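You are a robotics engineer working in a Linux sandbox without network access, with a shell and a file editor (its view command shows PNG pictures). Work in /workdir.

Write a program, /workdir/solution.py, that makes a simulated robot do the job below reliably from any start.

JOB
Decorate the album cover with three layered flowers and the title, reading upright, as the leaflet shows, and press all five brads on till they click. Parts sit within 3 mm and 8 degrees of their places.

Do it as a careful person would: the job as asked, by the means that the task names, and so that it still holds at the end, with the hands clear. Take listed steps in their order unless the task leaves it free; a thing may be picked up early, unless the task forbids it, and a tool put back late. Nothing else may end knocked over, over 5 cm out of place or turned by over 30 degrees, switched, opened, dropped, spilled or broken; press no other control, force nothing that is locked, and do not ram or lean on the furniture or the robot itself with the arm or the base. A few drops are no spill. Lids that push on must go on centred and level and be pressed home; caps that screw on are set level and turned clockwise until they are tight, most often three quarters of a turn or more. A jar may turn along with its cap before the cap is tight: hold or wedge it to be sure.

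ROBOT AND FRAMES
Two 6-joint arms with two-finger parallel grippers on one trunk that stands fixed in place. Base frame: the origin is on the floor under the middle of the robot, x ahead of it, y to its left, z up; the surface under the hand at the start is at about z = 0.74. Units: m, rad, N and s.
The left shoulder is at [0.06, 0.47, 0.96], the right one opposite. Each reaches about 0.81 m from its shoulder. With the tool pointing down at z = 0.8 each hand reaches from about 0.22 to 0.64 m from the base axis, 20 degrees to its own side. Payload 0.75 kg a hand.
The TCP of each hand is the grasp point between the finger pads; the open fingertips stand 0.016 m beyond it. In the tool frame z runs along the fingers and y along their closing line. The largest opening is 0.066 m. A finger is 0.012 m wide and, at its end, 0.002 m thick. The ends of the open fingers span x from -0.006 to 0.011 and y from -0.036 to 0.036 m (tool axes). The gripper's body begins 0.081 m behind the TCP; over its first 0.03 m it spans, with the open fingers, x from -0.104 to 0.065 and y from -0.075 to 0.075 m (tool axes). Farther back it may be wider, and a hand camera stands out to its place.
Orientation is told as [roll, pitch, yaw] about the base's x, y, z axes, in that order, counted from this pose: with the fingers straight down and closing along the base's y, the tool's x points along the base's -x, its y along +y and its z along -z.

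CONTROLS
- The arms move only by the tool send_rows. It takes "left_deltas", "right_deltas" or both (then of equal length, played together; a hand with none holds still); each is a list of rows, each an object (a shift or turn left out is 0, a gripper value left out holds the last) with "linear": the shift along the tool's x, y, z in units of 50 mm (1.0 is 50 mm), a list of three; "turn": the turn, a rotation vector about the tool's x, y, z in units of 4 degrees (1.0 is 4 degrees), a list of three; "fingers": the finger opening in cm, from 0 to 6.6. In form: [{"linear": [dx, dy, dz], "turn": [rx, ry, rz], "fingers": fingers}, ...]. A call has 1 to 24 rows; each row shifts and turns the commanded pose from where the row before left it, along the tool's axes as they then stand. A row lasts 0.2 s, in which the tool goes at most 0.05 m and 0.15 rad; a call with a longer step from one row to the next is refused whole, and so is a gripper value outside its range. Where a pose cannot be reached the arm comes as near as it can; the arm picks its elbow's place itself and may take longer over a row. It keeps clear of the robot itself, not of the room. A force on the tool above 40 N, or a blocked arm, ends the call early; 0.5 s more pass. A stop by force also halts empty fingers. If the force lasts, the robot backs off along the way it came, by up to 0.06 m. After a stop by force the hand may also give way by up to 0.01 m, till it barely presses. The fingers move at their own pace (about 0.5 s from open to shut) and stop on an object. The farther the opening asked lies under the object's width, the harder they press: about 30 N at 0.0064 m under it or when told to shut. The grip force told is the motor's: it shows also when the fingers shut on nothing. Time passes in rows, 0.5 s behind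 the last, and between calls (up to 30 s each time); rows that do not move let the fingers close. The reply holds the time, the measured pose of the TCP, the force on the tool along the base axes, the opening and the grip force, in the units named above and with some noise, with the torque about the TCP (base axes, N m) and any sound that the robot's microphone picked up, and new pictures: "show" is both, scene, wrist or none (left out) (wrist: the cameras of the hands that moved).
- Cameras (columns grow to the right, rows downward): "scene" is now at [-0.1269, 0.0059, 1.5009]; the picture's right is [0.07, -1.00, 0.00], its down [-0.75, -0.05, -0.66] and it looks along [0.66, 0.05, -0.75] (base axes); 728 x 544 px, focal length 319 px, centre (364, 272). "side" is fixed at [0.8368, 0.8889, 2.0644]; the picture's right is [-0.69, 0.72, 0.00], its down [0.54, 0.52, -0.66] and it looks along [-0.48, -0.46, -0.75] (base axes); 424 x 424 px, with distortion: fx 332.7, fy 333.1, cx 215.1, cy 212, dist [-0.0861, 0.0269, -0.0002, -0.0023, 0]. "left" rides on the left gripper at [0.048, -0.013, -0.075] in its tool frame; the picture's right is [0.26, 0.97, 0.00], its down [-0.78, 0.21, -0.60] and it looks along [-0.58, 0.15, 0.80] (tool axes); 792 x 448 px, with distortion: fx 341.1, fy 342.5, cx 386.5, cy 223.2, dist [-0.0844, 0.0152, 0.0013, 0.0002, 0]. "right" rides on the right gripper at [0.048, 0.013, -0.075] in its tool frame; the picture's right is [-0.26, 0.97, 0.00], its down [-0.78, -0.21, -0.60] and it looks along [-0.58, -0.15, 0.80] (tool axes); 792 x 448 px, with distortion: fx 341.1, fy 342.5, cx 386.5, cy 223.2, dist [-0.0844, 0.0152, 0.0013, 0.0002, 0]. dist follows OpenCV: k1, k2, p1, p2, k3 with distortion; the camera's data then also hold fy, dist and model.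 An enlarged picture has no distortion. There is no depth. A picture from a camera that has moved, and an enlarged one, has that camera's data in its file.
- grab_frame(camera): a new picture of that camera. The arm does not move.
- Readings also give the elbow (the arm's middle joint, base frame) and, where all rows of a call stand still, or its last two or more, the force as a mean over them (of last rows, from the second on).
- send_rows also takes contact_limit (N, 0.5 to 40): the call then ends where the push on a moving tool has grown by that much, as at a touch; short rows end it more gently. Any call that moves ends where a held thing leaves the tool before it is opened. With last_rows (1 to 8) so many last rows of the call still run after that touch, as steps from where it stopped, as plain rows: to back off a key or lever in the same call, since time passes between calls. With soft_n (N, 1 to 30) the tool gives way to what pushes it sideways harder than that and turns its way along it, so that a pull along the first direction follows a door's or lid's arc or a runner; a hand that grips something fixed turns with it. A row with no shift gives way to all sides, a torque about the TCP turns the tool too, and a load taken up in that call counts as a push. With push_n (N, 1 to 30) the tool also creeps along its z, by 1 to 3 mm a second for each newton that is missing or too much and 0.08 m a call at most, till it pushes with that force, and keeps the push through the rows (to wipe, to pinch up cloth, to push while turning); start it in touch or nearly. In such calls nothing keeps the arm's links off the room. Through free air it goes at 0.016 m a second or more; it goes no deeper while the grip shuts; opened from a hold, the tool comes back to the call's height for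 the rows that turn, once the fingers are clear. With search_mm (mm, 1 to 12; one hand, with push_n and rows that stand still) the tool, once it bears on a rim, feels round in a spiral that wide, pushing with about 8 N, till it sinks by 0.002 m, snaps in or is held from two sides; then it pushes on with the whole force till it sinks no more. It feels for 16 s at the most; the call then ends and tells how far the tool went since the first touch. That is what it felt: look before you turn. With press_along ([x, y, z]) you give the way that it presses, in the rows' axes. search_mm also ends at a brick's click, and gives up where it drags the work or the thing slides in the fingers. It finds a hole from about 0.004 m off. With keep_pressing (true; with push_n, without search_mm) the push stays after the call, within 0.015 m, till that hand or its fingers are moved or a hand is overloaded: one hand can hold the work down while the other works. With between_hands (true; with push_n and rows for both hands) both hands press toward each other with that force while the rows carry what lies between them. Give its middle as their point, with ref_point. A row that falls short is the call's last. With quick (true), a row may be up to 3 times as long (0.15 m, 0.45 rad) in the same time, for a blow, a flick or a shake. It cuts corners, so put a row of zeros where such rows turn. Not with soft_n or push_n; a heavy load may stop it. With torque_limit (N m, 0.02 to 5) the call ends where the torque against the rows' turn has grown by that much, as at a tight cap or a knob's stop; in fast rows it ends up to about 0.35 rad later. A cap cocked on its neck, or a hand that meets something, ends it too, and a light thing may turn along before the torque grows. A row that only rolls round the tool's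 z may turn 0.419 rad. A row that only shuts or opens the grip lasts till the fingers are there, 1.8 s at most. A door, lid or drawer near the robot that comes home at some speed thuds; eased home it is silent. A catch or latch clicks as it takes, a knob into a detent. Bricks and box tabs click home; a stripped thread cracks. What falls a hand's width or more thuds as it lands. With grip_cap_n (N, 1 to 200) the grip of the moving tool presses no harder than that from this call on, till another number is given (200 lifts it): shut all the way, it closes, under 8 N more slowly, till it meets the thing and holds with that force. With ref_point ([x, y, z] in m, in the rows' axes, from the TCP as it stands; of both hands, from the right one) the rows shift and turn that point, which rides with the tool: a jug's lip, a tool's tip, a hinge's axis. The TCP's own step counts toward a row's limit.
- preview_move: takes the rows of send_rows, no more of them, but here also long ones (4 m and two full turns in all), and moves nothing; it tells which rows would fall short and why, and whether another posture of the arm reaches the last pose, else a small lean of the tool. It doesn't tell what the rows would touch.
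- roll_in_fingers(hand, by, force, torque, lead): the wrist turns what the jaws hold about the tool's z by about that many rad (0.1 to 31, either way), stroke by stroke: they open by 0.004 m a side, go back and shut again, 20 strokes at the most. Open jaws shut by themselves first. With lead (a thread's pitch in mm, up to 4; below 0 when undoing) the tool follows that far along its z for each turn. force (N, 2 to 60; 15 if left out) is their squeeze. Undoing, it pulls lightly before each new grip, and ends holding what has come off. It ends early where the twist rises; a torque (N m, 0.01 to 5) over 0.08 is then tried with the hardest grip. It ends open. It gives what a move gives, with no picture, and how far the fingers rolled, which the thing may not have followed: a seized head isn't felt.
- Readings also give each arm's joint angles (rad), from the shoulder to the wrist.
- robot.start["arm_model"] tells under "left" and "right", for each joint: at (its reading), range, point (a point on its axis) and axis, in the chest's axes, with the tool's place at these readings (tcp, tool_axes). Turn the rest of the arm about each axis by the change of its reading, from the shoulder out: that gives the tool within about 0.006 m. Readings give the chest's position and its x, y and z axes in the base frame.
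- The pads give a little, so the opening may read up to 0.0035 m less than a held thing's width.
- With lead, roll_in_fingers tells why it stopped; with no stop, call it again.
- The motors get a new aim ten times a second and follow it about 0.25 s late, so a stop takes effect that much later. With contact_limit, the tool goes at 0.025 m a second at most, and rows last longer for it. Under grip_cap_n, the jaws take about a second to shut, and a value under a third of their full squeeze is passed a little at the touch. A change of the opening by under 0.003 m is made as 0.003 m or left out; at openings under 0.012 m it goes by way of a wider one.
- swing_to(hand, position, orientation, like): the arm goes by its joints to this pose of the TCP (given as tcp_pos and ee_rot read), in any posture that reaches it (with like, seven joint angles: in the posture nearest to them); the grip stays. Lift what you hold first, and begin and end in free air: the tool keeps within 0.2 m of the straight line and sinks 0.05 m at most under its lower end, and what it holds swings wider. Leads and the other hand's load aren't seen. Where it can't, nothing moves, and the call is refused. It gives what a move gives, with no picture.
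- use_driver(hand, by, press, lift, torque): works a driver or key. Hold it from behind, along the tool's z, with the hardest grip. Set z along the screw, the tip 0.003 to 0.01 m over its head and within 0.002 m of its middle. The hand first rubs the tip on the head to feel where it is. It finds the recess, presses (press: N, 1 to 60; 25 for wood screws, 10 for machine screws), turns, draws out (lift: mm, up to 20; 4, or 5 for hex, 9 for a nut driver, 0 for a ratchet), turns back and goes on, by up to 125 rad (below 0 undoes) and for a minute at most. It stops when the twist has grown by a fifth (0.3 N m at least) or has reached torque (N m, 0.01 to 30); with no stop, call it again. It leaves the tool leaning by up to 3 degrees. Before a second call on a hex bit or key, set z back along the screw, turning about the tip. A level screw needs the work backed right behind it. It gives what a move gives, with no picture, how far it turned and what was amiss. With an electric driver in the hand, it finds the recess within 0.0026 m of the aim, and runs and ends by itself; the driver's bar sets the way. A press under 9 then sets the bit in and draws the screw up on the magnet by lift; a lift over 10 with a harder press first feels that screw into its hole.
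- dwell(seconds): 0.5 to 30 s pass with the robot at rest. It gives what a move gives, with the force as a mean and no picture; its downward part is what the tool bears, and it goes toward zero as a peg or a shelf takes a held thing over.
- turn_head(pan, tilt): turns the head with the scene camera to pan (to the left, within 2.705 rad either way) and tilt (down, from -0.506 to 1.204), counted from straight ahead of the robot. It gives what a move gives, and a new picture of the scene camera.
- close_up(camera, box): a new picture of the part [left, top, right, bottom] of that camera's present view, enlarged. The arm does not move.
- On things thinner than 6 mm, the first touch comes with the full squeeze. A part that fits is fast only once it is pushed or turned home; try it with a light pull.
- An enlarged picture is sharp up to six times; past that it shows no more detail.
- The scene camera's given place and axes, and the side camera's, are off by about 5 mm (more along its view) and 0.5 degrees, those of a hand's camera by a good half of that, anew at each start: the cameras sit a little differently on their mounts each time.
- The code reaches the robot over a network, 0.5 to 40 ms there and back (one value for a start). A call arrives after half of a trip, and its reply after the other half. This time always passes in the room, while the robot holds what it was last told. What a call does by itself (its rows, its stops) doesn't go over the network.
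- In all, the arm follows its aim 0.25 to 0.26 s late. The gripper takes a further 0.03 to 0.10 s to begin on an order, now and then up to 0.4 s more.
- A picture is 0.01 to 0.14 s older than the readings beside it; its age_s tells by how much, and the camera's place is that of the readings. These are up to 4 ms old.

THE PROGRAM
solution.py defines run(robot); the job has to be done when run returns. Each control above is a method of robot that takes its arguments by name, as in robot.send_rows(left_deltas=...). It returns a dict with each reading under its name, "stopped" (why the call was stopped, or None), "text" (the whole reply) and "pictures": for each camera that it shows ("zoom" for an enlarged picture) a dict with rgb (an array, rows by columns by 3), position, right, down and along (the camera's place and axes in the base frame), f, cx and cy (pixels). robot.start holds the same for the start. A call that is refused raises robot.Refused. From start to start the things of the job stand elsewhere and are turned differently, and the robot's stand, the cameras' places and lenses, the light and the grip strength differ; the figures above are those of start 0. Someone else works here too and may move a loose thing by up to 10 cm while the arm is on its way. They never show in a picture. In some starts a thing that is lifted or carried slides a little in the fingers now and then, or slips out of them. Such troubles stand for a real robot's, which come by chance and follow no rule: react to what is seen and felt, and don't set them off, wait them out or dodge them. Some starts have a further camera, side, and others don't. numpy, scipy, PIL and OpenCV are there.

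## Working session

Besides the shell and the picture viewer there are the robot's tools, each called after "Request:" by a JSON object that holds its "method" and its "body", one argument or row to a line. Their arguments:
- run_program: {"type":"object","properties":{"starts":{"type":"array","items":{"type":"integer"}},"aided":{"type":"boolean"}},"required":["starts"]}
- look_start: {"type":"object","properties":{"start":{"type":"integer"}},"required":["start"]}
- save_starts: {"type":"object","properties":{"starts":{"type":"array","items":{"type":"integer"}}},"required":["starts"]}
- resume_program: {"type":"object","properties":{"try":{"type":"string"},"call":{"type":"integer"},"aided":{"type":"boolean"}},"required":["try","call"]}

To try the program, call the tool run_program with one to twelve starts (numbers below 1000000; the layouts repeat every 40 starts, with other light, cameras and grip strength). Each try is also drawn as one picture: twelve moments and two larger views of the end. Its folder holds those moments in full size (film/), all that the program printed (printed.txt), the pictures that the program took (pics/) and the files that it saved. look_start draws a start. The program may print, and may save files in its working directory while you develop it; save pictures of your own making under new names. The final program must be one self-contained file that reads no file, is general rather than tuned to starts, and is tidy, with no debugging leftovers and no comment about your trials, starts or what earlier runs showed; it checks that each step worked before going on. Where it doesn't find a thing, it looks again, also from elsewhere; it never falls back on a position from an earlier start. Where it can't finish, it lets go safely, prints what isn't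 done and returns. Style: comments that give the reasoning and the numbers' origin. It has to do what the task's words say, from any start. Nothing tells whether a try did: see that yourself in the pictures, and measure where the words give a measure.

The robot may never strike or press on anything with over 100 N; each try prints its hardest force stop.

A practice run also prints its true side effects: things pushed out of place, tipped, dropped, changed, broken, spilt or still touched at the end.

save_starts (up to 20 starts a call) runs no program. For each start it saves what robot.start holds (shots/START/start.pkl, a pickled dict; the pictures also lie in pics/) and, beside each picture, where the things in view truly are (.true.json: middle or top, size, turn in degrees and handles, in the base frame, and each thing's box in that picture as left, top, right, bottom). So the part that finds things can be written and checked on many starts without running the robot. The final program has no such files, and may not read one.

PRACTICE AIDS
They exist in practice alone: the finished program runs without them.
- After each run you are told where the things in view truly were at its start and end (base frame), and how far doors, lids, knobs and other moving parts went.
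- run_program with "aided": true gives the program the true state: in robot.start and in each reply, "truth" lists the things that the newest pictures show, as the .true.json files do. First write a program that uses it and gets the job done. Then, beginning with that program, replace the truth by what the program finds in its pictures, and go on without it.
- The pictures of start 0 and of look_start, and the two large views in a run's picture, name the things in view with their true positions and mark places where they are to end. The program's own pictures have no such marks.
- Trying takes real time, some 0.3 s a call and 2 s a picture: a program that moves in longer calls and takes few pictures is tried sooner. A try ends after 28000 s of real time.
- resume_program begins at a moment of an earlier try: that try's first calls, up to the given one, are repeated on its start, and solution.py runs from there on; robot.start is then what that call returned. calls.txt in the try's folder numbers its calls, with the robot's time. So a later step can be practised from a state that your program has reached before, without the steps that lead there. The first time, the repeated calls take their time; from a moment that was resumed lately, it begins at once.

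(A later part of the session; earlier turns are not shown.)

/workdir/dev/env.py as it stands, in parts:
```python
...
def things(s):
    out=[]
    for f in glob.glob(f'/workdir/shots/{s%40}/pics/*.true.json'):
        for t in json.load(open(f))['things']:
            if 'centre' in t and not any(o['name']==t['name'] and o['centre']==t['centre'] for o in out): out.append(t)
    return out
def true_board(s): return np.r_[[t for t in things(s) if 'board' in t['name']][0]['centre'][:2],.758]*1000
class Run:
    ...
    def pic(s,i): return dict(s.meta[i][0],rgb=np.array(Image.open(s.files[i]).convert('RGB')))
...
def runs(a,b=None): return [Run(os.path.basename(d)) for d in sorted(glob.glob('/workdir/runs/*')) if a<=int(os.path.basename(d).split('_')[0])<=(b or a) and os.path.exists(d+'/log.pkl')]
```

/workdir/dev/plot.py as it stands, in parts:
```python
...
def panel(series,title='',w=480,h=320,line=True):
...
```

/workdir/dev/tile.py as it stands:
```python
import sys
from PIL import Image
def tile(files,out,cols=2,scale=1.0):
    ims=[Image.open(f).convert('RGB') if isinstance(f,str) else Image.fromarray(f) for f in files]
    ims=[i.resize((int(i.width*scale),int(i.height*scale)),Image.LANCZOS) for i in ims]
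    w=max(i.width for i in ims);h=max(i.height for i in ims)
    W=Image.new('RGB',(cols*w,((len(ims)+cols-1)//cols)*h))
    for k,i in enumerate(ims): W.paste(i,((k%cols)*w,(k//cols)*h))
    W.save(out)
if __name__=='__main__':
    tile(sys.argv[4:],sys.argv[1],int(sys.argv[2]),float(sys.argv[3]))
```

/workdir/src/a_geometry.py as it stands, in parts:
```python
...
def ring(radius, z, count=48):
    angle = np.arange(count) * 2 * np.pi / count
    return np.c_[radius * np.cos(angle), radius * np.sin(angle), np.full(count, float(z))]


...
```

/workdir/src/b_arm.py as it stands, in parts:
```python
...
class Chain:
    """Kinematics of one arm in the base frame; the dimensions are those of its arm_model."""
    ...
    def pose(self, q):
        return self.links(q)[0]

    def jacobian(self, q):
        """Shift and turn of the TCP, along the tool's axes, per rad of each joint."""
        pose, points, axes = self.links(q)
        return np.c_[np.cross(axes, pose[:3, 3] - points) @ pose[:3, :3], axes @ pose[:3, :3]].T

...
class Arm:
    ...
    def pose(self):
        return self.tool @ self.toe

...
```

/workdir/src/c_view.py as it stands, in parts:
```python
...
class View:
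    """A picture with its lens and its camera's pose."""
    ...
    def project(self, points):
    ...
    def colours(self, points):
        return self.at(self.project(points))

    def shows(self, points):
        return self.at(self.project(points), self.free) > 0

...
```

Request:
{"method": "run_program", "body": {
  "starts": [15,16,23,25,28,31],
  "aided": true
}}

```text
start 15: the program ran to its end; ended at 134 s after 130 calls; force stops 1, the hardest at 42 N; side effects: none; picture: runs/011_start15/film.png
truly, at the start (base frame, m): large paper rosette middle [0.495, 0.145, 0.772], turned -90.0 degrees; large paper rosette middle [0.315, 0.145, 0.772], turned -90.0 degrees; large paper rosette middle [0.405, 0.145, 0.772], turned -90.0 degrees; medium paper rosette middle [0.315, 0.055, 0.772], turned -90.0 degrees; medium paper rosette middle [0.405, 0.055, 0.772], turned -90.0 degrees; medium paper rosette middle [0.495, 0.055, 0.772], turned -90.0 degrees; small paper rosette middle [0.405, -0.37, 0.772], turned -90.0 degrees; small paper rosette middle [0.495, -0.37, 0.772], turned -90.0 degrees; small paper rosette middle [0.315, -0.37, 0.772], turned -90.0 degrees; title plate middle [0.3, -0.12, 0.77], turned -90.0 degrees; copper brad middle [0.355, -0.246, 0.763], turned -45.0 degrees; copper brad middle [0.578, -0.381, 0.763], turned 40.0 degrees; copper brad middle [0.525, -0.312, 0.763], turned 28.0 degrees; fern album cover middle [0.455, -0.12, 0.769], turned -90.0 degrees; cover project board middle [0.415, -0.12, 0.757], turned -90.0 degrees; flower cover leaflet middle [0.74, -0.202, 0.873], turned -79.0 degrees
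truly, at the end (base frame, m): large paper rosette middle [0.495, 0.145, 0.772], turned -90.0 degrees; large paper rosette middle [0.315, 0.145, 0.772], turned -90.0 degrees; large paper rosette middle [0.405, 0.145, 0.772], turned -90.0 degrees; medium paper rosette middle [0.315, 0.055, 0.772], turned -90.0 degrees; medium paper rosette middle [0.405, 0.055, 0.772], turned -90.0 degrees; medium paper rosette middle [0.495, 0.055, 0.772], turned -90.0 degrees; small paper rosette middle [0.405, -0.37, 0.772], turned -90.0 degrees; small paper rosette middle [0.495, -0.37, 0.772], turned -90.0 degrees; small paper rosette middle [0.315, -0.37, 0.772], turned -90.0 degrees; title plate middle [0.3, -0.12, 0.77], turned -90.0 degrees; copper brad middle [0.355, -0.246, 0.763], turned -45.0 degrees; copper brad middle [0.273, -0.354, 0.763], turned 15.0 degrees; copper brad middle [0.26, -0.201, 0.763], turned -176.0 degrees; copper brad middle [0.578, -0.381, 0.763], turned 40.0 degrees; copper brad middle [0.525, -0.312, 0.763], turned 28.0 degrees; cloth middle [0.624, 0.383, 0.746], its own corners [[0.486, 0.485, 0.743], [0.485, 0.278, 0.745], [0.775, 0.303, 0.741], [0.762, 0.441, 0.741]], 59% lying open
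the right arm was stopped: stopped in row 1 (right hand): the force on the tool passed its limit at 42 N (the readings are from after the stop); the commanded pose is now the measured one
real 217 cpu 13 {'swing_to': [4, 9], 'grab_frame+pic': [1, 2], 'close_up+pic': [7, 9], 'send_rows': [99, 143], 'send_rows+pic': [19, 41]}

start 16: the program ran to its end; ended at 136 s after 131 calls; force stops 1, the hardest at 40 N; side effects: none; picture: runs/011_start16/film.png
truly, at the start (base frame, m): large paper rosette middle [0.495, 0.195, 0.772], turned -90.0 degrees; large paper rosette middle [0.315, 0.195, 0.772], turned -90.0 degrees; large paper rosette middle [0.405, 0.195, 0.772], turned -90.0 degrees; medium paper rosette middle [0.315, 0.105, 0.772], turned -90.0 degrees; medium paper rosette middle [0.405, 0.105, 0.772], turned -90.0 degrees; medium paper rosette middle [0.495, 0.105, 0.772], turned -90.0 degrees; small paper rosette middle [0.405, -0.32, 0.772], turned -90.0 degrees; small paper rosette middle [0.495, -0.32, 0.772], turned -90.0 degrees; small paper rosette middle [0.315, -0.32, 0.772], turned -90.0 degrees; title plate middle [0.3, -0.07, 0.77], turned -90.0 degrees; copper brad middle [0.408, -0.293, 0.763], turned -173.0 degrees; copper brad middle [0.53, -0.2, 0.763], turned -117.0 degrees; copper brad middle [0.46, -0.274, 0.763], turned 92.0 degrees; copper brad middle [0.354, -0.284, 0.763], turned 179.0 degrees; fern album cover middle [0.455, -0.07, 0.769], turned -90.0 degrees; cover project board middle [0.415, -0.07, 0.757], turned -90.0 degrees
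truly, at the end (base frame, m): large paper rosette middle [0.495, 0.195, 0.772], turned -90.0 degrees; large paper rosette middle [0.315, 0.195, 0.772], turned -90.0 degrees; large paper rosette middle [0.405, 0.195, 0.772], turned -90.0 degrees; medium paper rosette middle [0.315, 0.105, 0.772], turned -90.0 degrees; medium paper rosette middle [0.405, 0.105, 0.772], turned -90.0 degrees; medium paper rosette middle [0.495, 0.105, 0.772], turned -90.0 degrees; small paper rosette middle [0.405, -0.32, 0.772], turned -90.0 degrees; small paper rosette middle [0.495, -0.32, 0.772], turned -90.0 degrees; small paper rosette middle [0.315, -0.32, 0.772], turned -90.0 degrees; title plate middle [0.3, -0.07, 0.77], turned -90.0 degrees; copper brad middle [0.408, -0.293, 0.763], turned -173.0 degrees; copper brad middle [0.53, -0.2, 0.763], turned -117.0 degrees; copper brad middle [0.46, -0.274, 0.763], turned 92.0 degrees; copper brad middle [0.288, -0.385, 0.763], turned 0.0 degrees; copper brad middle [0.354, -0.284, 0.763], turned 179.0 degrees; cloth middle [0.624, 0.433, 0.746], its own corners [[0.486, 0.535, 0.743], [0.485, 0.328, 0.745], [0.775, 0.353, 0.741], [0.762, 0.491, 0.741]], 59% lying open
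the right arm was stopped: stopped in row 1 (right hand): the force on the tool passed its limit at 40 N (the readings are from after the stop); the commanded pose is now the measured one
real 222 cpu 13 {'swing_to': [4, 8], 'grab_frame+pic': [1, 1], 'close_up+pic': [7, 8], 'send_rows': [100, 150], 'send_rows+pic': [19, 40]}

start 23: the program ran to its end; ended at 135 s after 129 calls; force stops 0; side effects: none; picture: runs/011_start23/film.png
truly, at the start (base frame, m): large paper rosette middle [0.545, 0.245, 0.772], turned -90.0 degrees; large paper rosette middle [0.365, 0.245, 0.772], turned -90.0 degrees; large paper rosette middle [0.455, 0.245, 0.772], turned -90.0 degrees; medium paper rosette middle [0.365, 0.155, 0.772], turned -90.0 degrees; medium paper rosette middle [0.455, 0.155, 0.772], turned -90.0 degrees; medium paper rosette middle [0.545, 0.155, 0.772], turned -90.0 degrees; small paper rosette middle [0.455, -0.27, 0.772], turned -90.0 degrees; small paper rosette middle [0.545, -0.27, 0.772], turned -90.0 degrees; small paper rosette middle [0.365, -0.27, 0.772], turned -90.0 degrees; title plate middle [0.35, -0.02, 0.77], turned -90.0 degrees; copper brad middle [0.471, -0.192, 0.763], turned -70.0 degrees; copper brad middle [0.616, -0.297, 0.763], turned 152.0 degrees; copper brad middle [0.569, -0.251, 0.763], turned -174.0 degrees; copper brad middle [0.405, -0.209, 0.763], turned -172.0 degrees; cover project board middle [0.465, -0.02, 0.757], turned -90.0 degrees; fern album cover middle [0.505, -0.02, 0.769], turned -90.0 degrees
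truly, at the end (base frame, m): large paper rosette middle [0.545, 0.245, 0.772], turned -90.0 degrees; large paper rosette middle [0.365, 0.245, 0.772], turned -90.0 degrees; large paper rosette middle [0.455, 0.245, 0.772], turned -90.0 degrees; medium paper rosette middle [0.365, 0.155, 0.772], turned -90.0 degrees; medium paper rosette middle [0.455, 0.155, 0.772], turned -90.0 degrees; medium paper rosette middle [0.545, 0.155, 0.772], turned -90.0 degrees; small paper rosette middle [0.455, -0.27, 0.772], turned -90.0 degrees; small paper rosette middle [0.545, -0.27, 0.772], turned -90.0 degrees; small paper rosette middle [0.365, -0.27, 0.772], turned -90.0 degrees; title plate middle [0.35, -0.02, 0.77], turned -90.0 degrees; copper brad middle [0.471, -0.192, 0.763], turned -70.0 degrees; copper brad middle [0.616, -0.297, 0.763], turned 152.0 degrees; copper brad middle [0.569, -0.251, 0.763], turned -174.0 degrees; copper brad middle [0.405, -0.209, 0.763], turned -172.0 degrees; cloth middle [0.674, 0.483, 0.746], its own corners [[0.536, 0.585, 0.743], [0.535, 0.378, 0.745], [0.825, 0.403, 0.741], [0.812, 0.541, 0.741]], 59% lying open
real 209 cpu 15 {'swing_to': [4, 9], 'grab_frame+pic': [1, 2], 'close_up+pic': [7, 7], 'send_rows': [98, 138], 'send_rows+pic': [19, 37]}

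start 25: the program ran to its end; ended at 133 s after 133 calls; force stops 0; side effects: none; picture: runs/011_start25/film.png
truly, at the start (base frame, m): large paper rosette middle [0.495, 0.245, 0.772], turned -90.0 degrees; large paper rosette middle [0.315, 0.245, 0.772], turned -90.0 degrees; large paper rosette middle [0.405, 0.245, 0.772], turned -90.0 degrees; medium paper rosette middle [0.315, 0.155, 0.772], turned -90.0 degrees; medium paper rosette middle [0.405, 0.155, 0.772], turned -90.0 degrees; medium paper rosette middle [0.495, 0.155, 0.772], turned -90.0 degrees; small paper rosette middle [0.405, -0.27, 0.772], turned -90.0 degrees; small paper rosette middle [0.495, -0.27, 0.772], turned -90.0 degrees; small paper rosette middle [0.315, -0.27, 0.772], turned -90.0 degrees; title plate middle [0.3, -0.02, 0.77], turned -90.0 degrees; copper brad middle [0.597, -0.196, 0.745], turned 121.0 degrees; copper brad middle [0.341, -0.243, 0.763], turned 27.0 degrees; copper brad middle [0.472, -0.228, 0.763], turned 160.0 degrees; copper brad middle [0.325, -0.172, 0.763], turned 110.0 degrees; cover project board middle [0.415, -0.02, 0.757], turned -90.0 degrees; fern album cover middle [0.455, -0.02, 0.769], turned -90.0 degrees
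truly, at the end (base frame, m): large paper rosette middle [0.495, 0.245, 0.772], turned -90.0 degrees; large paper rosette middle [0.315, 0.245, 0.772], turned -90.0 degrees; large paper rosette middle [0.405, 0.245, 0.772], turned -90.0 degrees; medium paper rosette middle [0.315, 0.155, 0.772], turned -90.0 degrees; medium paper rosette middle [0.405, 0.155, 0.772], turned -90.0 degrees; medium paper rosette middle [0.495, 0.155, 0.772], turned -90.0 degrees; small paper rosette middle [0.405, -0.27, 0.772], turned -90.0 degrees; small paper rosette middle [0.495, -0.27, 0.772], turned -90.0 degrees; small paper rosette middle [0.315, -0.27, 0.772], turned -90.0 degrees; title plate middle [0.3, -0.02, 0.77], turned -90.0 degrees; copper brad middle [0.597, -0.196, 0.745], turned 121.0 degrees; copper brad middle [0.472, -0.228, 0.763], turned 160.0 degrees; cloth middle [0.624, 0.483, 0.746], its own corners [[0.486, 0.585, 0.743], [0.485, 0.378, 0.745], [0.775, 0.403, 0.741], [0.762, 0.541, 0.741]], 59% lying open
real 208 cpu 15 {'swing_to': [4, 8], 'grab_frame+pic': [1, 2], 'close_up+pic': [7, 7], 'send_rows': [102, 137], 'send_rows+pic': [19, 38]}

start 28: the program ran to its end; ended at 138 s after 136 calls; force stops 0; side effects: none; picture: runs/011_start28/film.png
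truly, at the start (base frame, m): large paper rosette middle [0.545, 0.295, 0.772], turned -90.0 degrees; large paper rosette middle [0.365, 0.295, 0.772], turned -90.0 degrees; large paper rosette middle [0.455, 0.295, 0.772], turned -90.0 degrees; medium paper rosette middle [0.365, 0.205, 0.772], turned -90.0 degrees; medium paper rosette middle [0.455, 0.205, 0.772], turned -90.0 degrees; medium paper rosette middle [0.545, 0.205, 0.772], turned -90.0 degrees; small paper rosette middle [0.455, -0.22, 0.772], turned -90.0 degrees; small paper rosette middle [0.545, -0.22, 0.772], turned -90.0 degrees; small paper rosette middle [0.365, -0.22, 0.772], turned -90.0 degrees; title plate middle [0.35, 0.03, 0.77], turned -90.0 degrees; copper brad middle [0.606, -0.243, 0.763], turned 96.0 degrees; copper brad middle [0.464, -0.106, 0.763], turned -115.0 degrees; copper brad middle [0.59, -0.117, 0.763], turned 27.0 degrees; copper brad middle [0.532, -0.098, 0.763], turned -142.0 degrees; cover project board middle [0.465, 0.03, 0.757], turned -90.0 degrees; fern album cover middle [0.505, 0.03, 0.769], turned -90.0 degrees
truly, at the end (base frame, m): large paper rosette middle [0.545, 0.295, 0.772], turned -90.0 degrees; large paper rosette middle [0.365, 0.295, 0.772], turned -90.0 degrees; large paper rosette middle [0.455, 0.295, 0.772], turned -90.0 degrees; medium paper rosette middle [0.365, 0.205, 0.772], turned -90.0 degrees; medium paper rosette middle [0.455, 0.205, 0.772], turned -90.0 degrees; medium paper rosette middle [0.545, 0.205, 0.772], turned -90.0 degrees; small paper rosette middle [0.455, -0.22, 0.772], turned -90.0 degrees; small paper rosette middle [0.545, -0.22, 0.772], turned -90.0 degrees; small paper rosette middle [0.365, -0.22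, 0.772], turned -90.0 degrees; title plate middle [0.35, 0.03, 0.77], turned -90.0 degrees; copper brad middle [0.606, -0.243, 0.763], turned 96.0 degrees; copper brad middle [0.464, -0.106, 0.763], turned -115.0 degrees; copper brad middle [0.638, -0.2, 0.745], turned 44.0 degrees; copper brad middle [0.59, -0.117, 0.763], turned 27.0 degrees; copper brad middle [0.532, -0.098, 0.763], turned -142.0 degrees; cloth middle [0.674, 0.533, 0.746], its own corners [[0.536, 0.635, 0.743], [0.535, 0.428, 0.745], [0.825, 0.453, 0.741], [0.812, 0.591, 0.741]], 59% lying open
real 218 cpu 13 {'swing_to': [4, 8], 'grab_frame+pic': [1, 1], 'close_up+pic': [7, 8], 'send_rows': [105, 148], 'send_rows+pic': [19, 39]}

start 31: the program ran to its end; ended at 139 s after 135 calls; force stops 0; side effects: none; picture: runs/011_start31/film.png
truly, at the start (base frame, m): large paper rosette middle [0.545, 0.245, 0.772], turned -90.0 degrees; large paper rosette middle [0.365, 0.245, 0.772], turned -90.0 degrees; large paper rosette middle [0.455, 0.245, 0.772], turned -90.0 degrees; medium paper rosette middle [0.365, 0.155, 0.772], turned -90.0 degrees; medium paper rosette middle [0.455, 0.155, 0.772], turned -90.0 degrees; medium paper rosette middle [0.545, 0.155, 0.772], turned -90.0 degrees; small paper rosette middle [0.455, -0.27, 0.772], turned -90.0 degrees; small paper rosette middle [0.545, -0.27, 0.772], turned -90.0 degrees; small paper rosette middle [0.365, -0.27, 0.772], turned -90.0 degrees; title plate middle [0.35, -0.02, 0.77], turned -90.0 degrees; copper brad middle [0.464, -0.159, 0.763], turned 118.0 degrees; copper brad middle [0.418, -0.222, 0.763], turned -159.0 degrees; copper brad middle [0.559, -0.241, 0.763], turned -8.0 degrees; copper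 brad middle [0.312, -0.253, 0.763], turned 88.0 degrees; cover project board middle [0.465, -0.02, 0.757], turned -90.0 degrees; fern album cover middle [0.505, -0.02, 0.769], turned -90.0 degrees
truly, at the end (base frame, m): large paper rosette middle [0.545, 0.245, 0.772], turned -90.0 degrees; large paper rosette middle [0.365, 0.245, 0.772], turned -90.0 degrees; large paper rosette middle [0.455, 0.245, 0.772], turned -90.0 degrees; medium paper rosette middle [0.365, 0.155, 0.772], turned -90.0 degrees; medium paper rosette middle [0.455, 0.155, 0.772], turned -90.0 degrees; medium paper rosette middle [0.545, 0.155, 0.772], turned -90.0 degrees; small paper rosette middle [0.455, -0.27, 0.772], turned -90.0 degrees; small paper rosette middle [0.545, -0.27, 0.772], turned -90.0 degrees; small paper rosette middle [0.365, -0.27, 0.772], turned -90.0 degrees; title plate middle [0.35, -0.02, 0.77], turned -90.0 degrees; copper brad middle [0.464, -0.159, 0.763], turned 118.0 degrees; copper brad middle [0.418, -0.222, 0.763], turned -159.0 degrees; copper brad middle [0.559, -0.241, 0.763], turned -8.0 degrees; cloth middle [0.674, 0.483, 0.746], its own corners [[0.536, 0.586, 0.743], [0.535, 0.378, 0.745], [0.825, 0.403, 0.741], [0.811, 0.542, 0.741]], 59% lying open
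real 228 cpu 13 {'swing_to': [4, 9], 'grab_frame+pic': [1, 2], 'close_up+pic': [7, 8], 'send_rows': [104, 155], 'send_rows+pic': [19, 39]}
```

```bash
cd /workdir; cat > dev/t3.py <<'EOF'
from env import *
R=runs(11); np.set_printoptions(precision=1)
S=[];Fz=[];LG=[];ZZ=[]
for r in R:
    print(r.start,[d['n'] for d in r['settled']],'first',[norm(d['jump'][:3]).round().item() for d in r['look'] if norm(d['jump'][:3])>2],'n',min(d['n'] for d in r['look']))
    for h in('left','right'):
        c=Chain(h); A=[]
        for d in r['press']:
            if d['hand']!=h: continue
            Rm=c.pose(d['q'])[:3,:3]; rp=d['reply']; F=rp[h+'_mean force']
            tau=c.jacobian(d['q']).T@np.r_[Rm.T@F/1000,Rm.T@rp[h+'_wrist_torque']]
            A.append(np.r_[(d['aim']-d['q'])*1000,-tau,d['z'],F,d['pose'][:3,3]])
        if A: S.append(np.array(A))
    for d in r['follow']:
        if 'settle' in d['who']: LG.append(np.r_[(d['q']-d['q0'])*1000,(d['aim']-d['q'])*1000,r.start+.4*(d['hand']=='right')])
LG=np.array(LG)
print(S[0][:,12:]); print(S[5][:,12:])
tile([panel([(A[:,j],A[:,6+j]) for A in S],f'j{j} torque vs lag',500,300) for j in (0,1,2,3,4)]+[panel([(A[:,12],A[:,15]) for A in S],'Fz',500,300)]+[panel([(LG[k,12],LG[k,6+j]) for k in (LG[:,j]>3,LG[:,j]<-3)],f'lag j{j}',500,300,line=False) for j in range(5)]+[panel([(A[:,15],A[:,18]) for A in S],'z vs Fz',500,300)],'view/a.png',3)
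EOF
python dev/t3.py
```

```text
15 [4, 6, 6, 3, 7, 3, 8, 4] first [4.0, 22.0, 4.0, 2.0] n 24
16 [4, 7, 7, 9, 4, 3, 5, 3] first [4.0, 2.0, 5.0] n 23
23 [6, 3, 3, 9, 8, 4, 3, 3] first [9.0, 10.0] n 35
25 [6, 4, 5, 8, 8, 2, 5, 5] first [8.0, 15.0, 2.0] n 27
28 [10, 6, 3, 4, 2, 11, 4, 6] first [24.0, 2.0, 3.0, 31.0, 2.0, 5.0] n 36
31 [6, 8, 2, 6, 10, 4, 2, 7] first [29.0, 2.0, 3.0, 2.0, 19.0, 4.0] n 25
[[ 10.   -3.5   7.2   2.2  27.6  61.4   2.6]
 [  6.    0.2  -1.1  -2.4  28.7  59.9   5.8]
 [  3.   -4.1   7.2   5.8  30.6  59.1   2.4]
 [  0.    0.4  -1.4  13.1  31.   58.5   2. ]
 [ -3.   -5.8   9.1   9.7  31.3  58.3   2.2]
 [ -6.   -1.9   1.1  15.4  32.3  56.9   2.1]
 [-12.   -4.1   5.5  17.4  32.8  56.    2.1]
 [-20.   -7.6  10.8  19.1  35.   52.5   2.2]
 [-30.   -5.2   6.2  24.7  37.3  50.1   2. ]]
[[ 10.    0.6   0.5   1.7  26.9 -72.1   6.3]
 [  6.   -3.8  -4.2   1.7  29.8 -71.    5.5]
 [  3.   -4.   -4.2   1.6  29.1 -70.4   2.5]
 [  0.   -4.3  -4.5   3.5  29.7 -69.4   0.2]
 [ -3.    0.6   0.1   9.1  30.5 -68.4  -0.2]
 [ -6.   -5.5  -4.4   7.7  30.8 -68.4  -0.1]
 [-12.   -7.9  -6.5  12.7  33.1 -66.5  -0.5]
 [-20.  -11.6  -9.7  20.2  35.7 -64.8  -0.6]
 [-30.  -13.6 -11.6  25.2  38.1 -62.2  -0.8]]
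```

View /workdir/view/a.png

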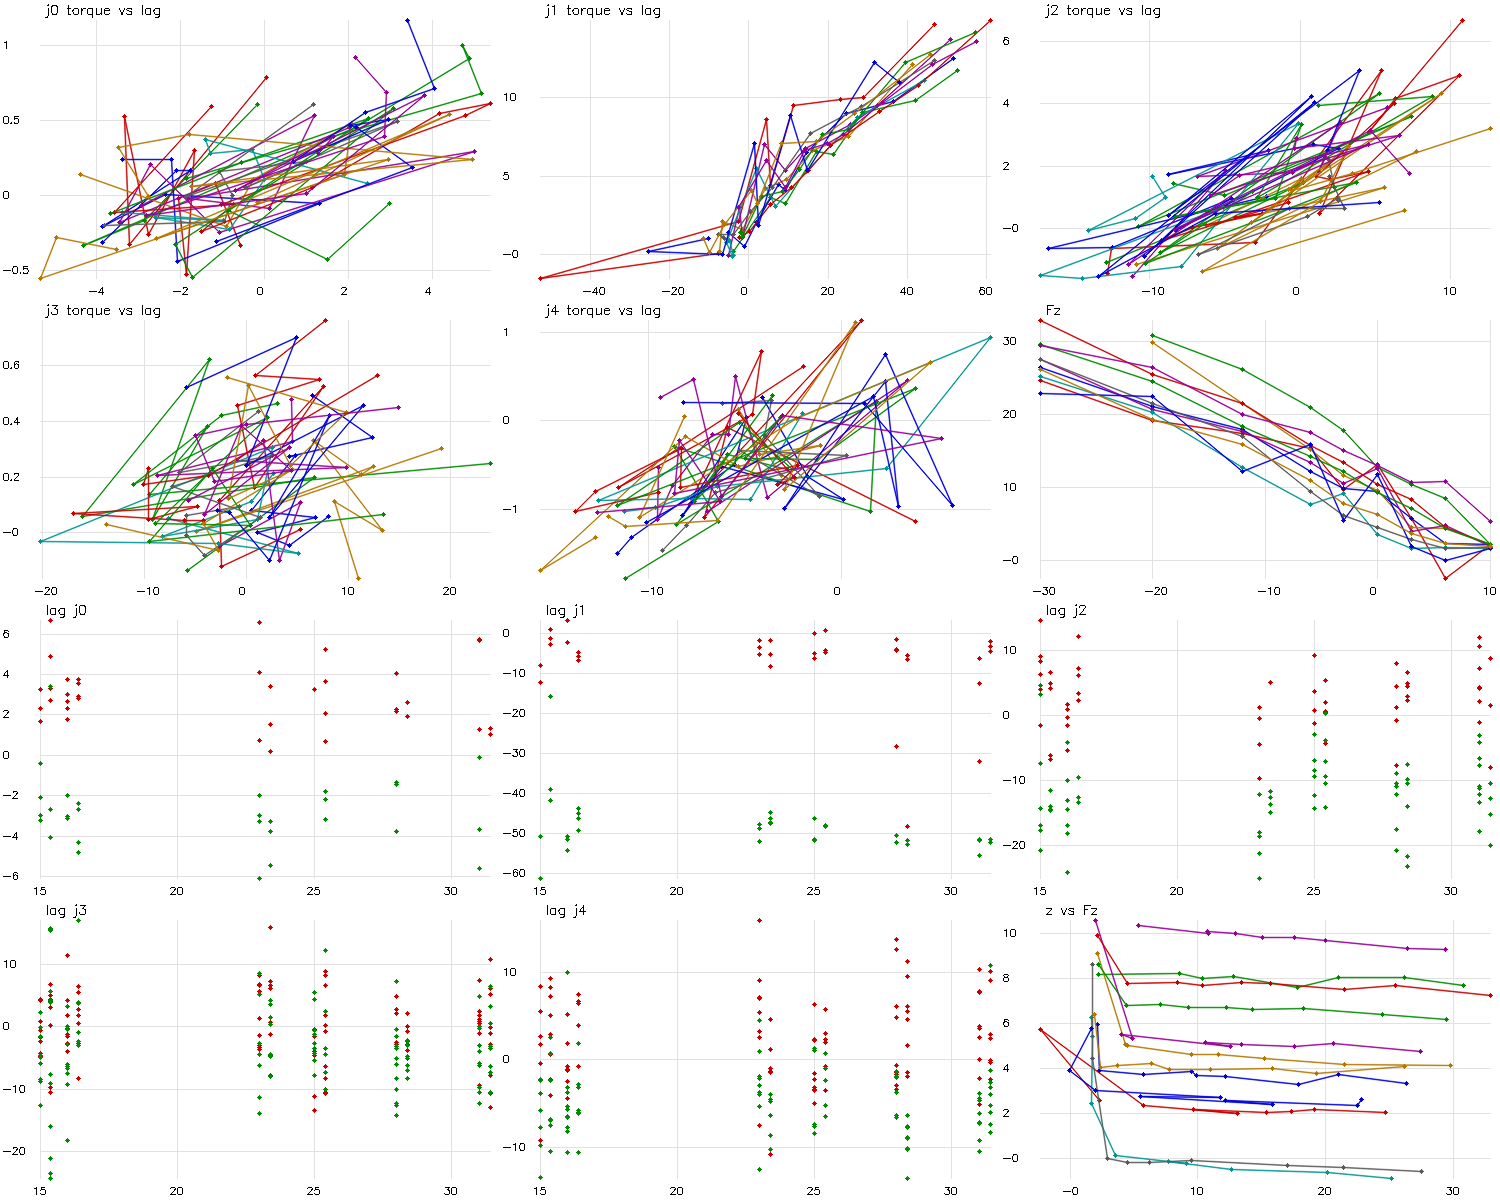

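```bash
cd /workdir; cat > dev/t4.py <<'EOF'
from env import *
R=runs(10,11)
tile([r.files[i] for r in R for i in (1,4,6,7)],'view/a.png',4,.5)
tile([r.files[i] for r in R for i in (10,12,20)],'view/b.png',3,.55)
EOF
python dev/t4.py
```

```text
(no output)
```

View /workdir/view/a.png

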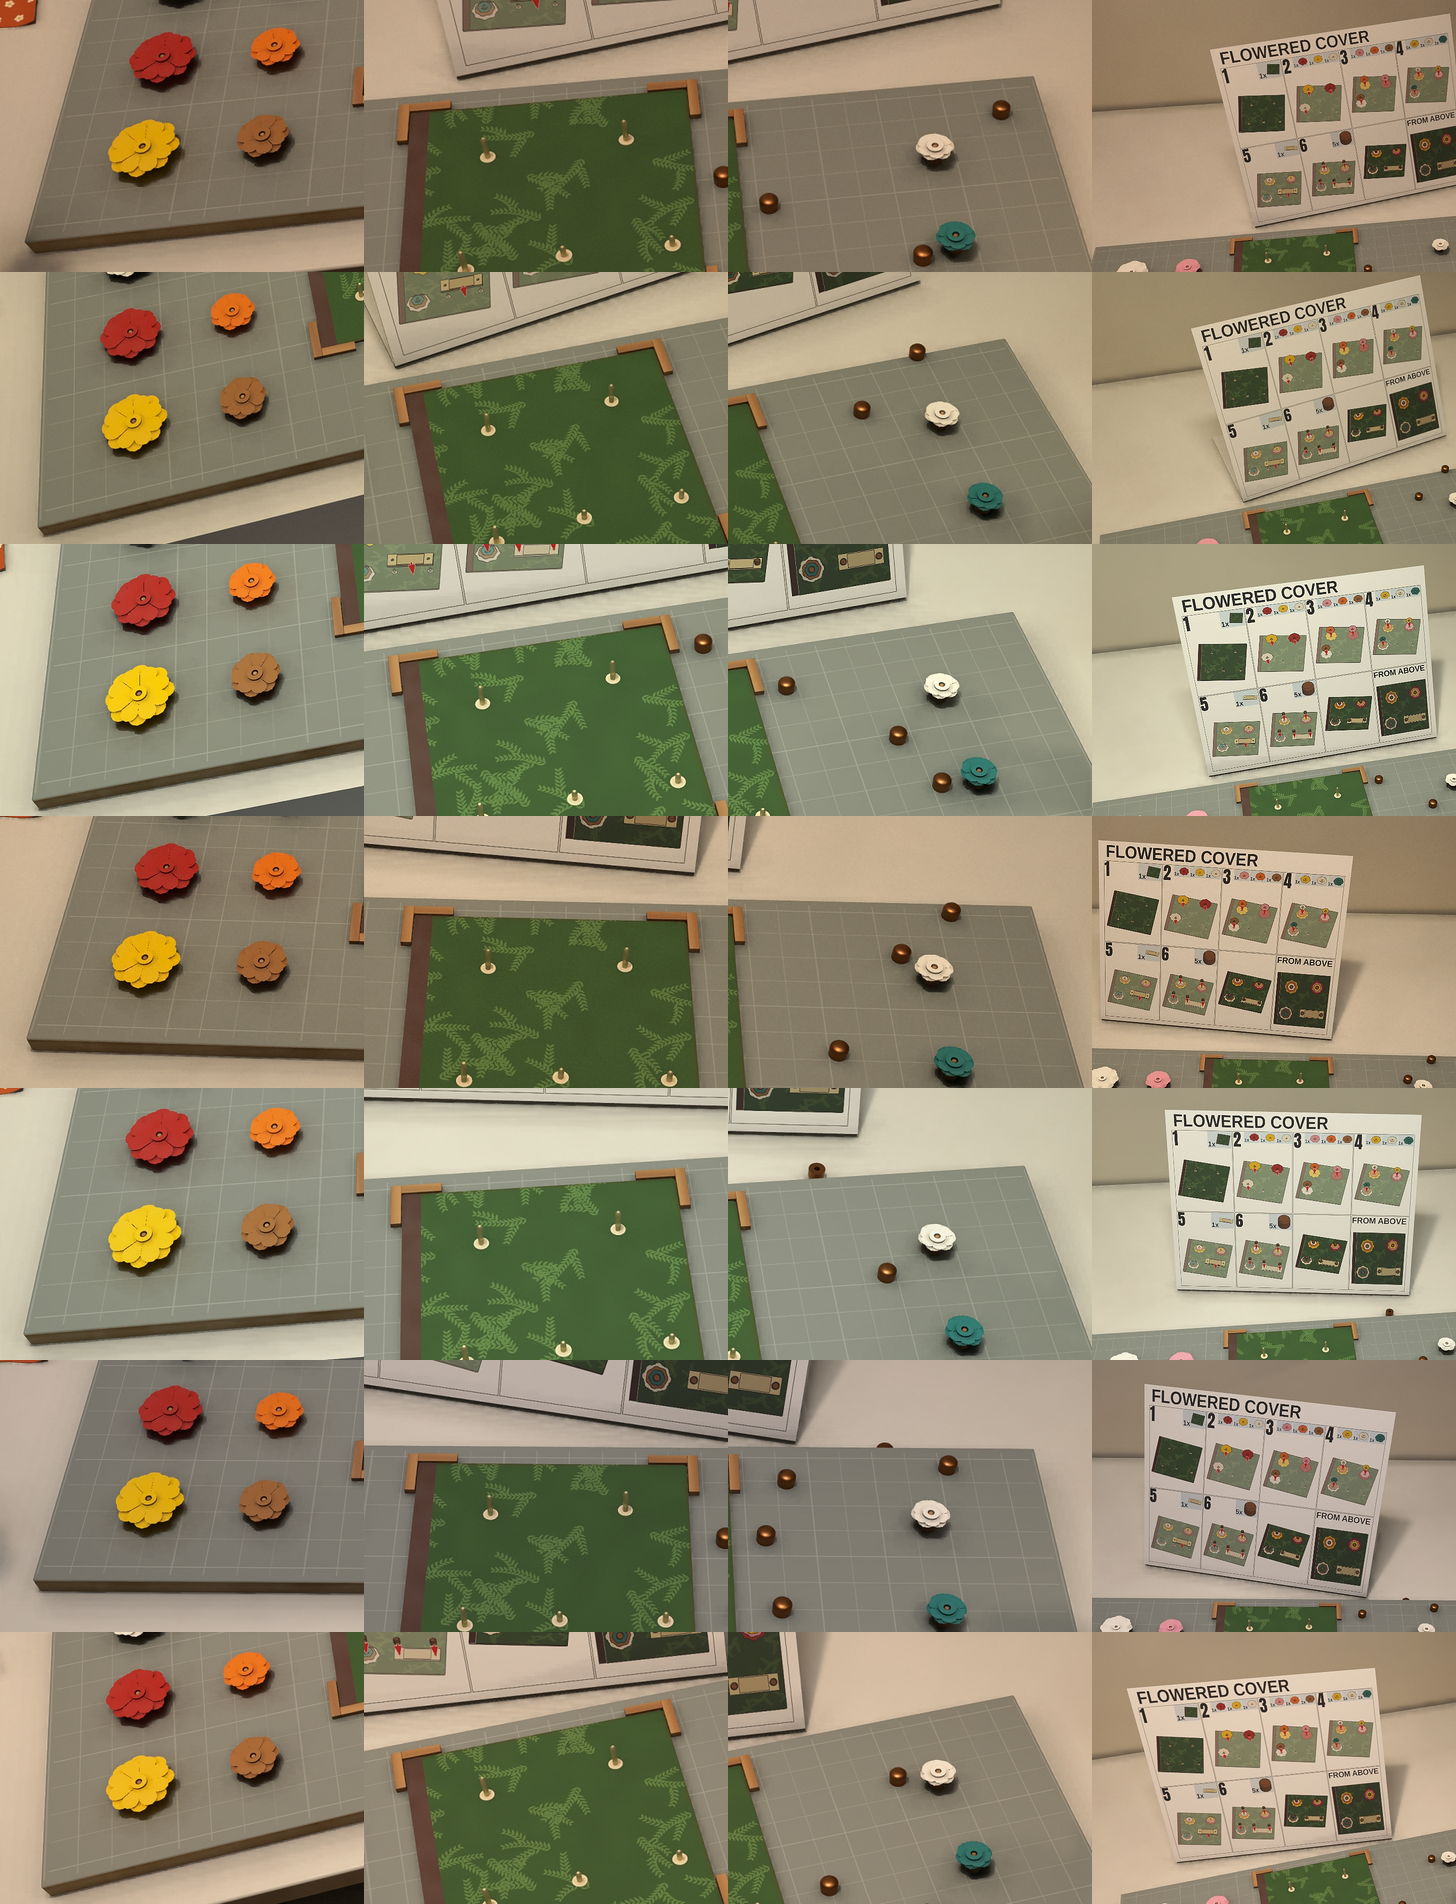

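View /workdir/view/b.png

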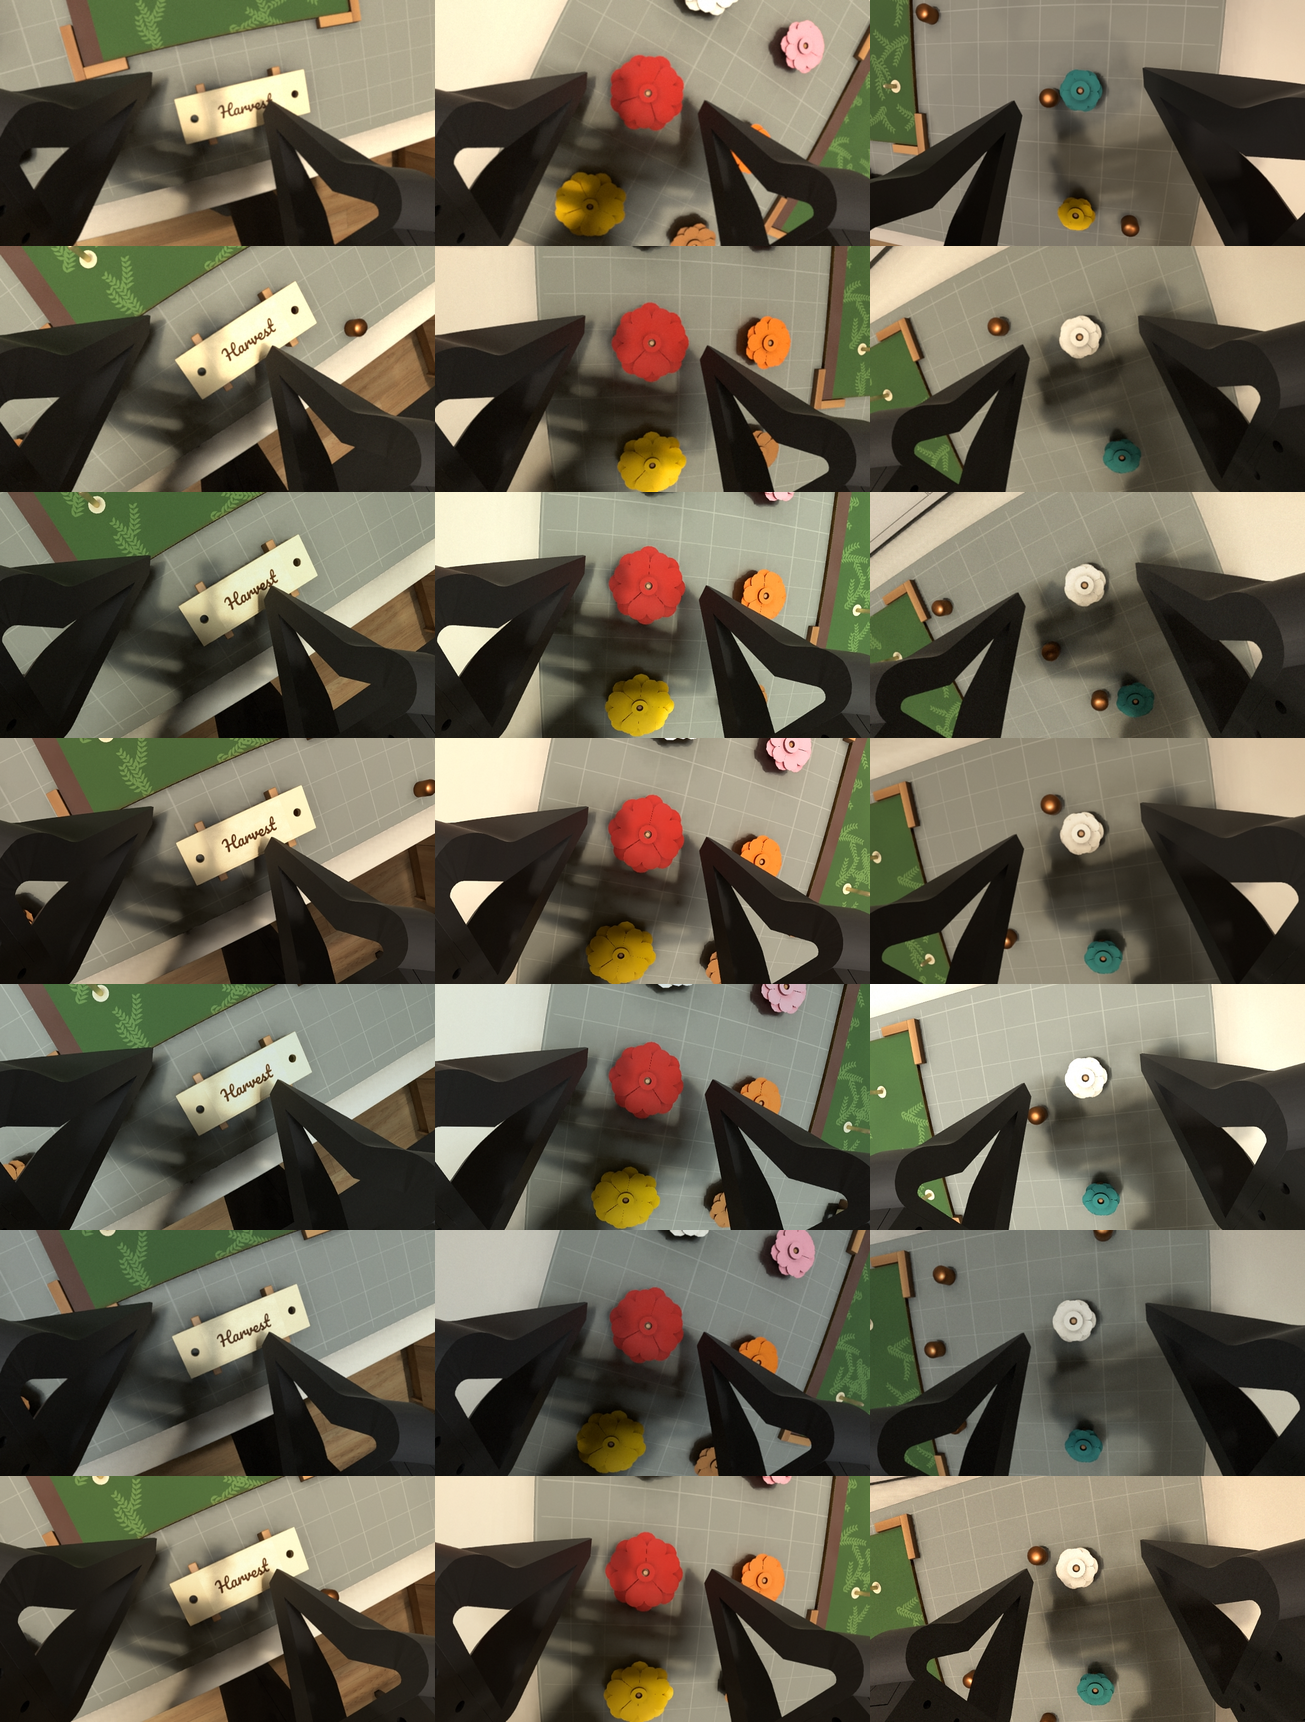

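```bash
cd /workdir; cat > dev/t5.py <<'EOF'
from env import *
R=runs(10,11)
P={'Lwhite':(80,265,15,16),'red':(-10,265,15,16),'Lyellow':(-100,265,15,16),'pink':(80,175,15,12),'orange':(-10,175,15,12),'brown':(-100,175,15,12),'Swhite':(80,-250,15,9),'teal':(-10,-250,15,9),'Syellow':(-100,-250,15,9),'title':(-115,37,14,7),'cover':(40,0,3,30),'spine':(40,96,3,3),'table':(185,100,-18,3),'bracket':(-67,90,8,1.5),'disc':(-10,-8,3,4.5),'board':(30,215,0,8)}
D={}
for r in R:
    m=r['map'][0]; vs=[(i,m['pose'],m['grey'],'s') for i in m['pics']]+[(d['pic'],d['pose'],d['grey'],'w') for d in r['look'] if d['grey'] is not None and d['width']>60]
    Q=list(P.items())+[('brad',(*(np.array(t['centre'])*1000-true_board(r.start)),4.5)) for t in things(r.start) if 'brad' in t['name'] and t['centre'][2]>.76]
    for i,pose,g,k in vs:
        v=View(r.pic(i),pose)
        for n,(x,y,z,rad) in Q:
            pts=ring(rad,z)+(x,y,0)
            if v.shows(pts).all() and (k=='s' or v.project(pts)[:,1].max()<130 or (abs(v.project(pts)[:,0]-385)<80).all()):
                c=np.median(np.log((v.colours(pts)+6)/(g+6)),0); D.setdefault((n,k),[]).append([c[0]-c[1],c[2]-c[1],c.max()])
for k in sorted(D): A=np.array(D[k]); print(k,len(A),np.median(A,0),A.min(0),A.max(0))
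EOF
python dev/t5.py
```

```text
('Lwhite', 's') 7 [0.03 0.01 0.55] [ 0.02 -0.    0.52] [0.05 0.02 0.57]
('Lyellow', 's') 7 [ 0.21 -2.06  0.54] [ 0.19 -2.25  0.51] [ 0.23 -1.54  0.56]
('Lyellow', 'w') 4 [ 0.22 -2.27  0.02] [ 0.21 -2.33 -0.04] [ 0.24 -2.22  0.13]
('Swhite', 's') 7 [0.04 0.   0.53] [ 0.03 -0.01  0.5 ] [0.05 0.01 0.57]
('Swhite', 'w') 7 [0.03 0.01 0.46] [-0.03 -0.    0.42] [0.04 0.1  0.57]
('Syellow', 's') 7 [ 0.22 -2.17  0.54] [ 0.21 -2.49  0.47] [ 0.22 -2.02  0.58]
('Syellow', 'w') 11 [ 0.21 -2.08  0.36] [ 0.08 -2.28  0.09] [ 0.23 -1.06  0.47]
('board', 's') 14 [0.   0.   0.01] [-0.   -0.01 -0.05] [0.01 0.01 0.02]
('board', 'w') 7 [-0.    0.    0.04] [-0.02 -0.01  0.02] [0.   0.01 0.06]
('bracket', 's') 10 [ 0.3  -0.3   0.25] [ 0.28 -0.33  0.24] [ 0.32 -0.29  0.27]
('bracket', 'w') 31 [ 0.29 -0.31  0.  ] [ 0.26 -0.62 -1.2 ] [ 0.42 -0.24  0.33]
('brad', 's') 32 [ 0.51 -0.67 -0.6 ] [ 0.47 -0.72 -0.68] [ 0.54 -0.62 -0.35]
('brad', 'w') 41 [ 0.51 -0.63 -0.53] [ 0.46 -0.77 -1.1 ] [ 0.55 -0.5  -0.29]
('brown', 's') 7 [ 0.39 -0.45  0.18] [ 0.38 -0.46  0.17] [ 0.4  -0.44  0.19]
('brown', 'w') 7 [ 0.38 -0.46  0.15] [ 0.37 -0.48  0.15] [ 0.39 -0.43  0.16]
('cover', 's') 7 [-0.3  -0.44 -0.36] [-0.31 -0.45 -0.38] [-0.3  -0.44 -0.35]
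('cover', 'w') 2 [-0.31 -0.47 -0.32] [-0.32 -0.47 -0.32] [-0.31 -0.46 -0.31]
('disc', 's') 14 [ 0.07 -0.12  0.52] [ 0.06 -0.13  0.49] [ 0.09 -0.11  0.55]
('disc', 'w') 22 [ 0.03 -0.1   0.46] [-0.06 -0.13  0.35] [0.08 0.06 0.63]
('orange', 's') 14 [ 0.65 -1.11  0.52] [ 0.61 -1.15  0.48] [ 0.66 -1.06  0.54]
('orange', 'w') 11 [ 0.64 -1.04  0.29] [ 0.41 -1.1  -0.09] [ 0.69 -0.65  0.54]
('pink', 's') 7 [0.37 0.14 0.53] [0.35 0.13 0.49] [0.38 0.15 0.55]
('pink', 'w') 9 [0.36 0.13 0.43] [0.2  0.11 0.34] [0.39 0.14 0.54]
('red', 's') 10 [ 1.19 -0.06  0.26] [ 1.17 -0.09  0.21] [ 1.21 -0.05  0.27]
('red', 'w') 7 [ 1.16 -0.08  0.19] [ 1.12 -0.09  0.15] [ 1.2  -0.06  0.21]
('spine', 's') 14 [ 0.28 -0.05 -0.36] [ 0.27 -0.06 -0.37] [ 0.29 -0.04 -0.35]
('spine', 'w') 27 [ 0.27 -0.06 -0.32] [ 0.23 -0.08 -0.38] [ 0.29  0.07 -0.2 ]
('table', 's') 10 [ 0.04 -0.    0.4 ] [ 0.04 -0.01  0.31] [0.05 0.   0.44]
('teal', 's') 14 [-0.75  0.04 -0.14] [-0.76  0.03 -0.15] [-0.74  0.05 -0.08]
('teal', 'w') 12 [-0.75  0.03 -0.18] [-0.77  0.01 -0.25] [-0.73  0.05 -0.11]
('title', 's') 7 [ 0.07 -0.12  0.56] [ 0.05 -0.13  0.52] [ 0.08 -0.11  0.58]
('title', 'w') 16 [ 0.07 -0.12  0.32] [-0.03 -0.17 -0.07] [0.1  0.02 0.48]
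```

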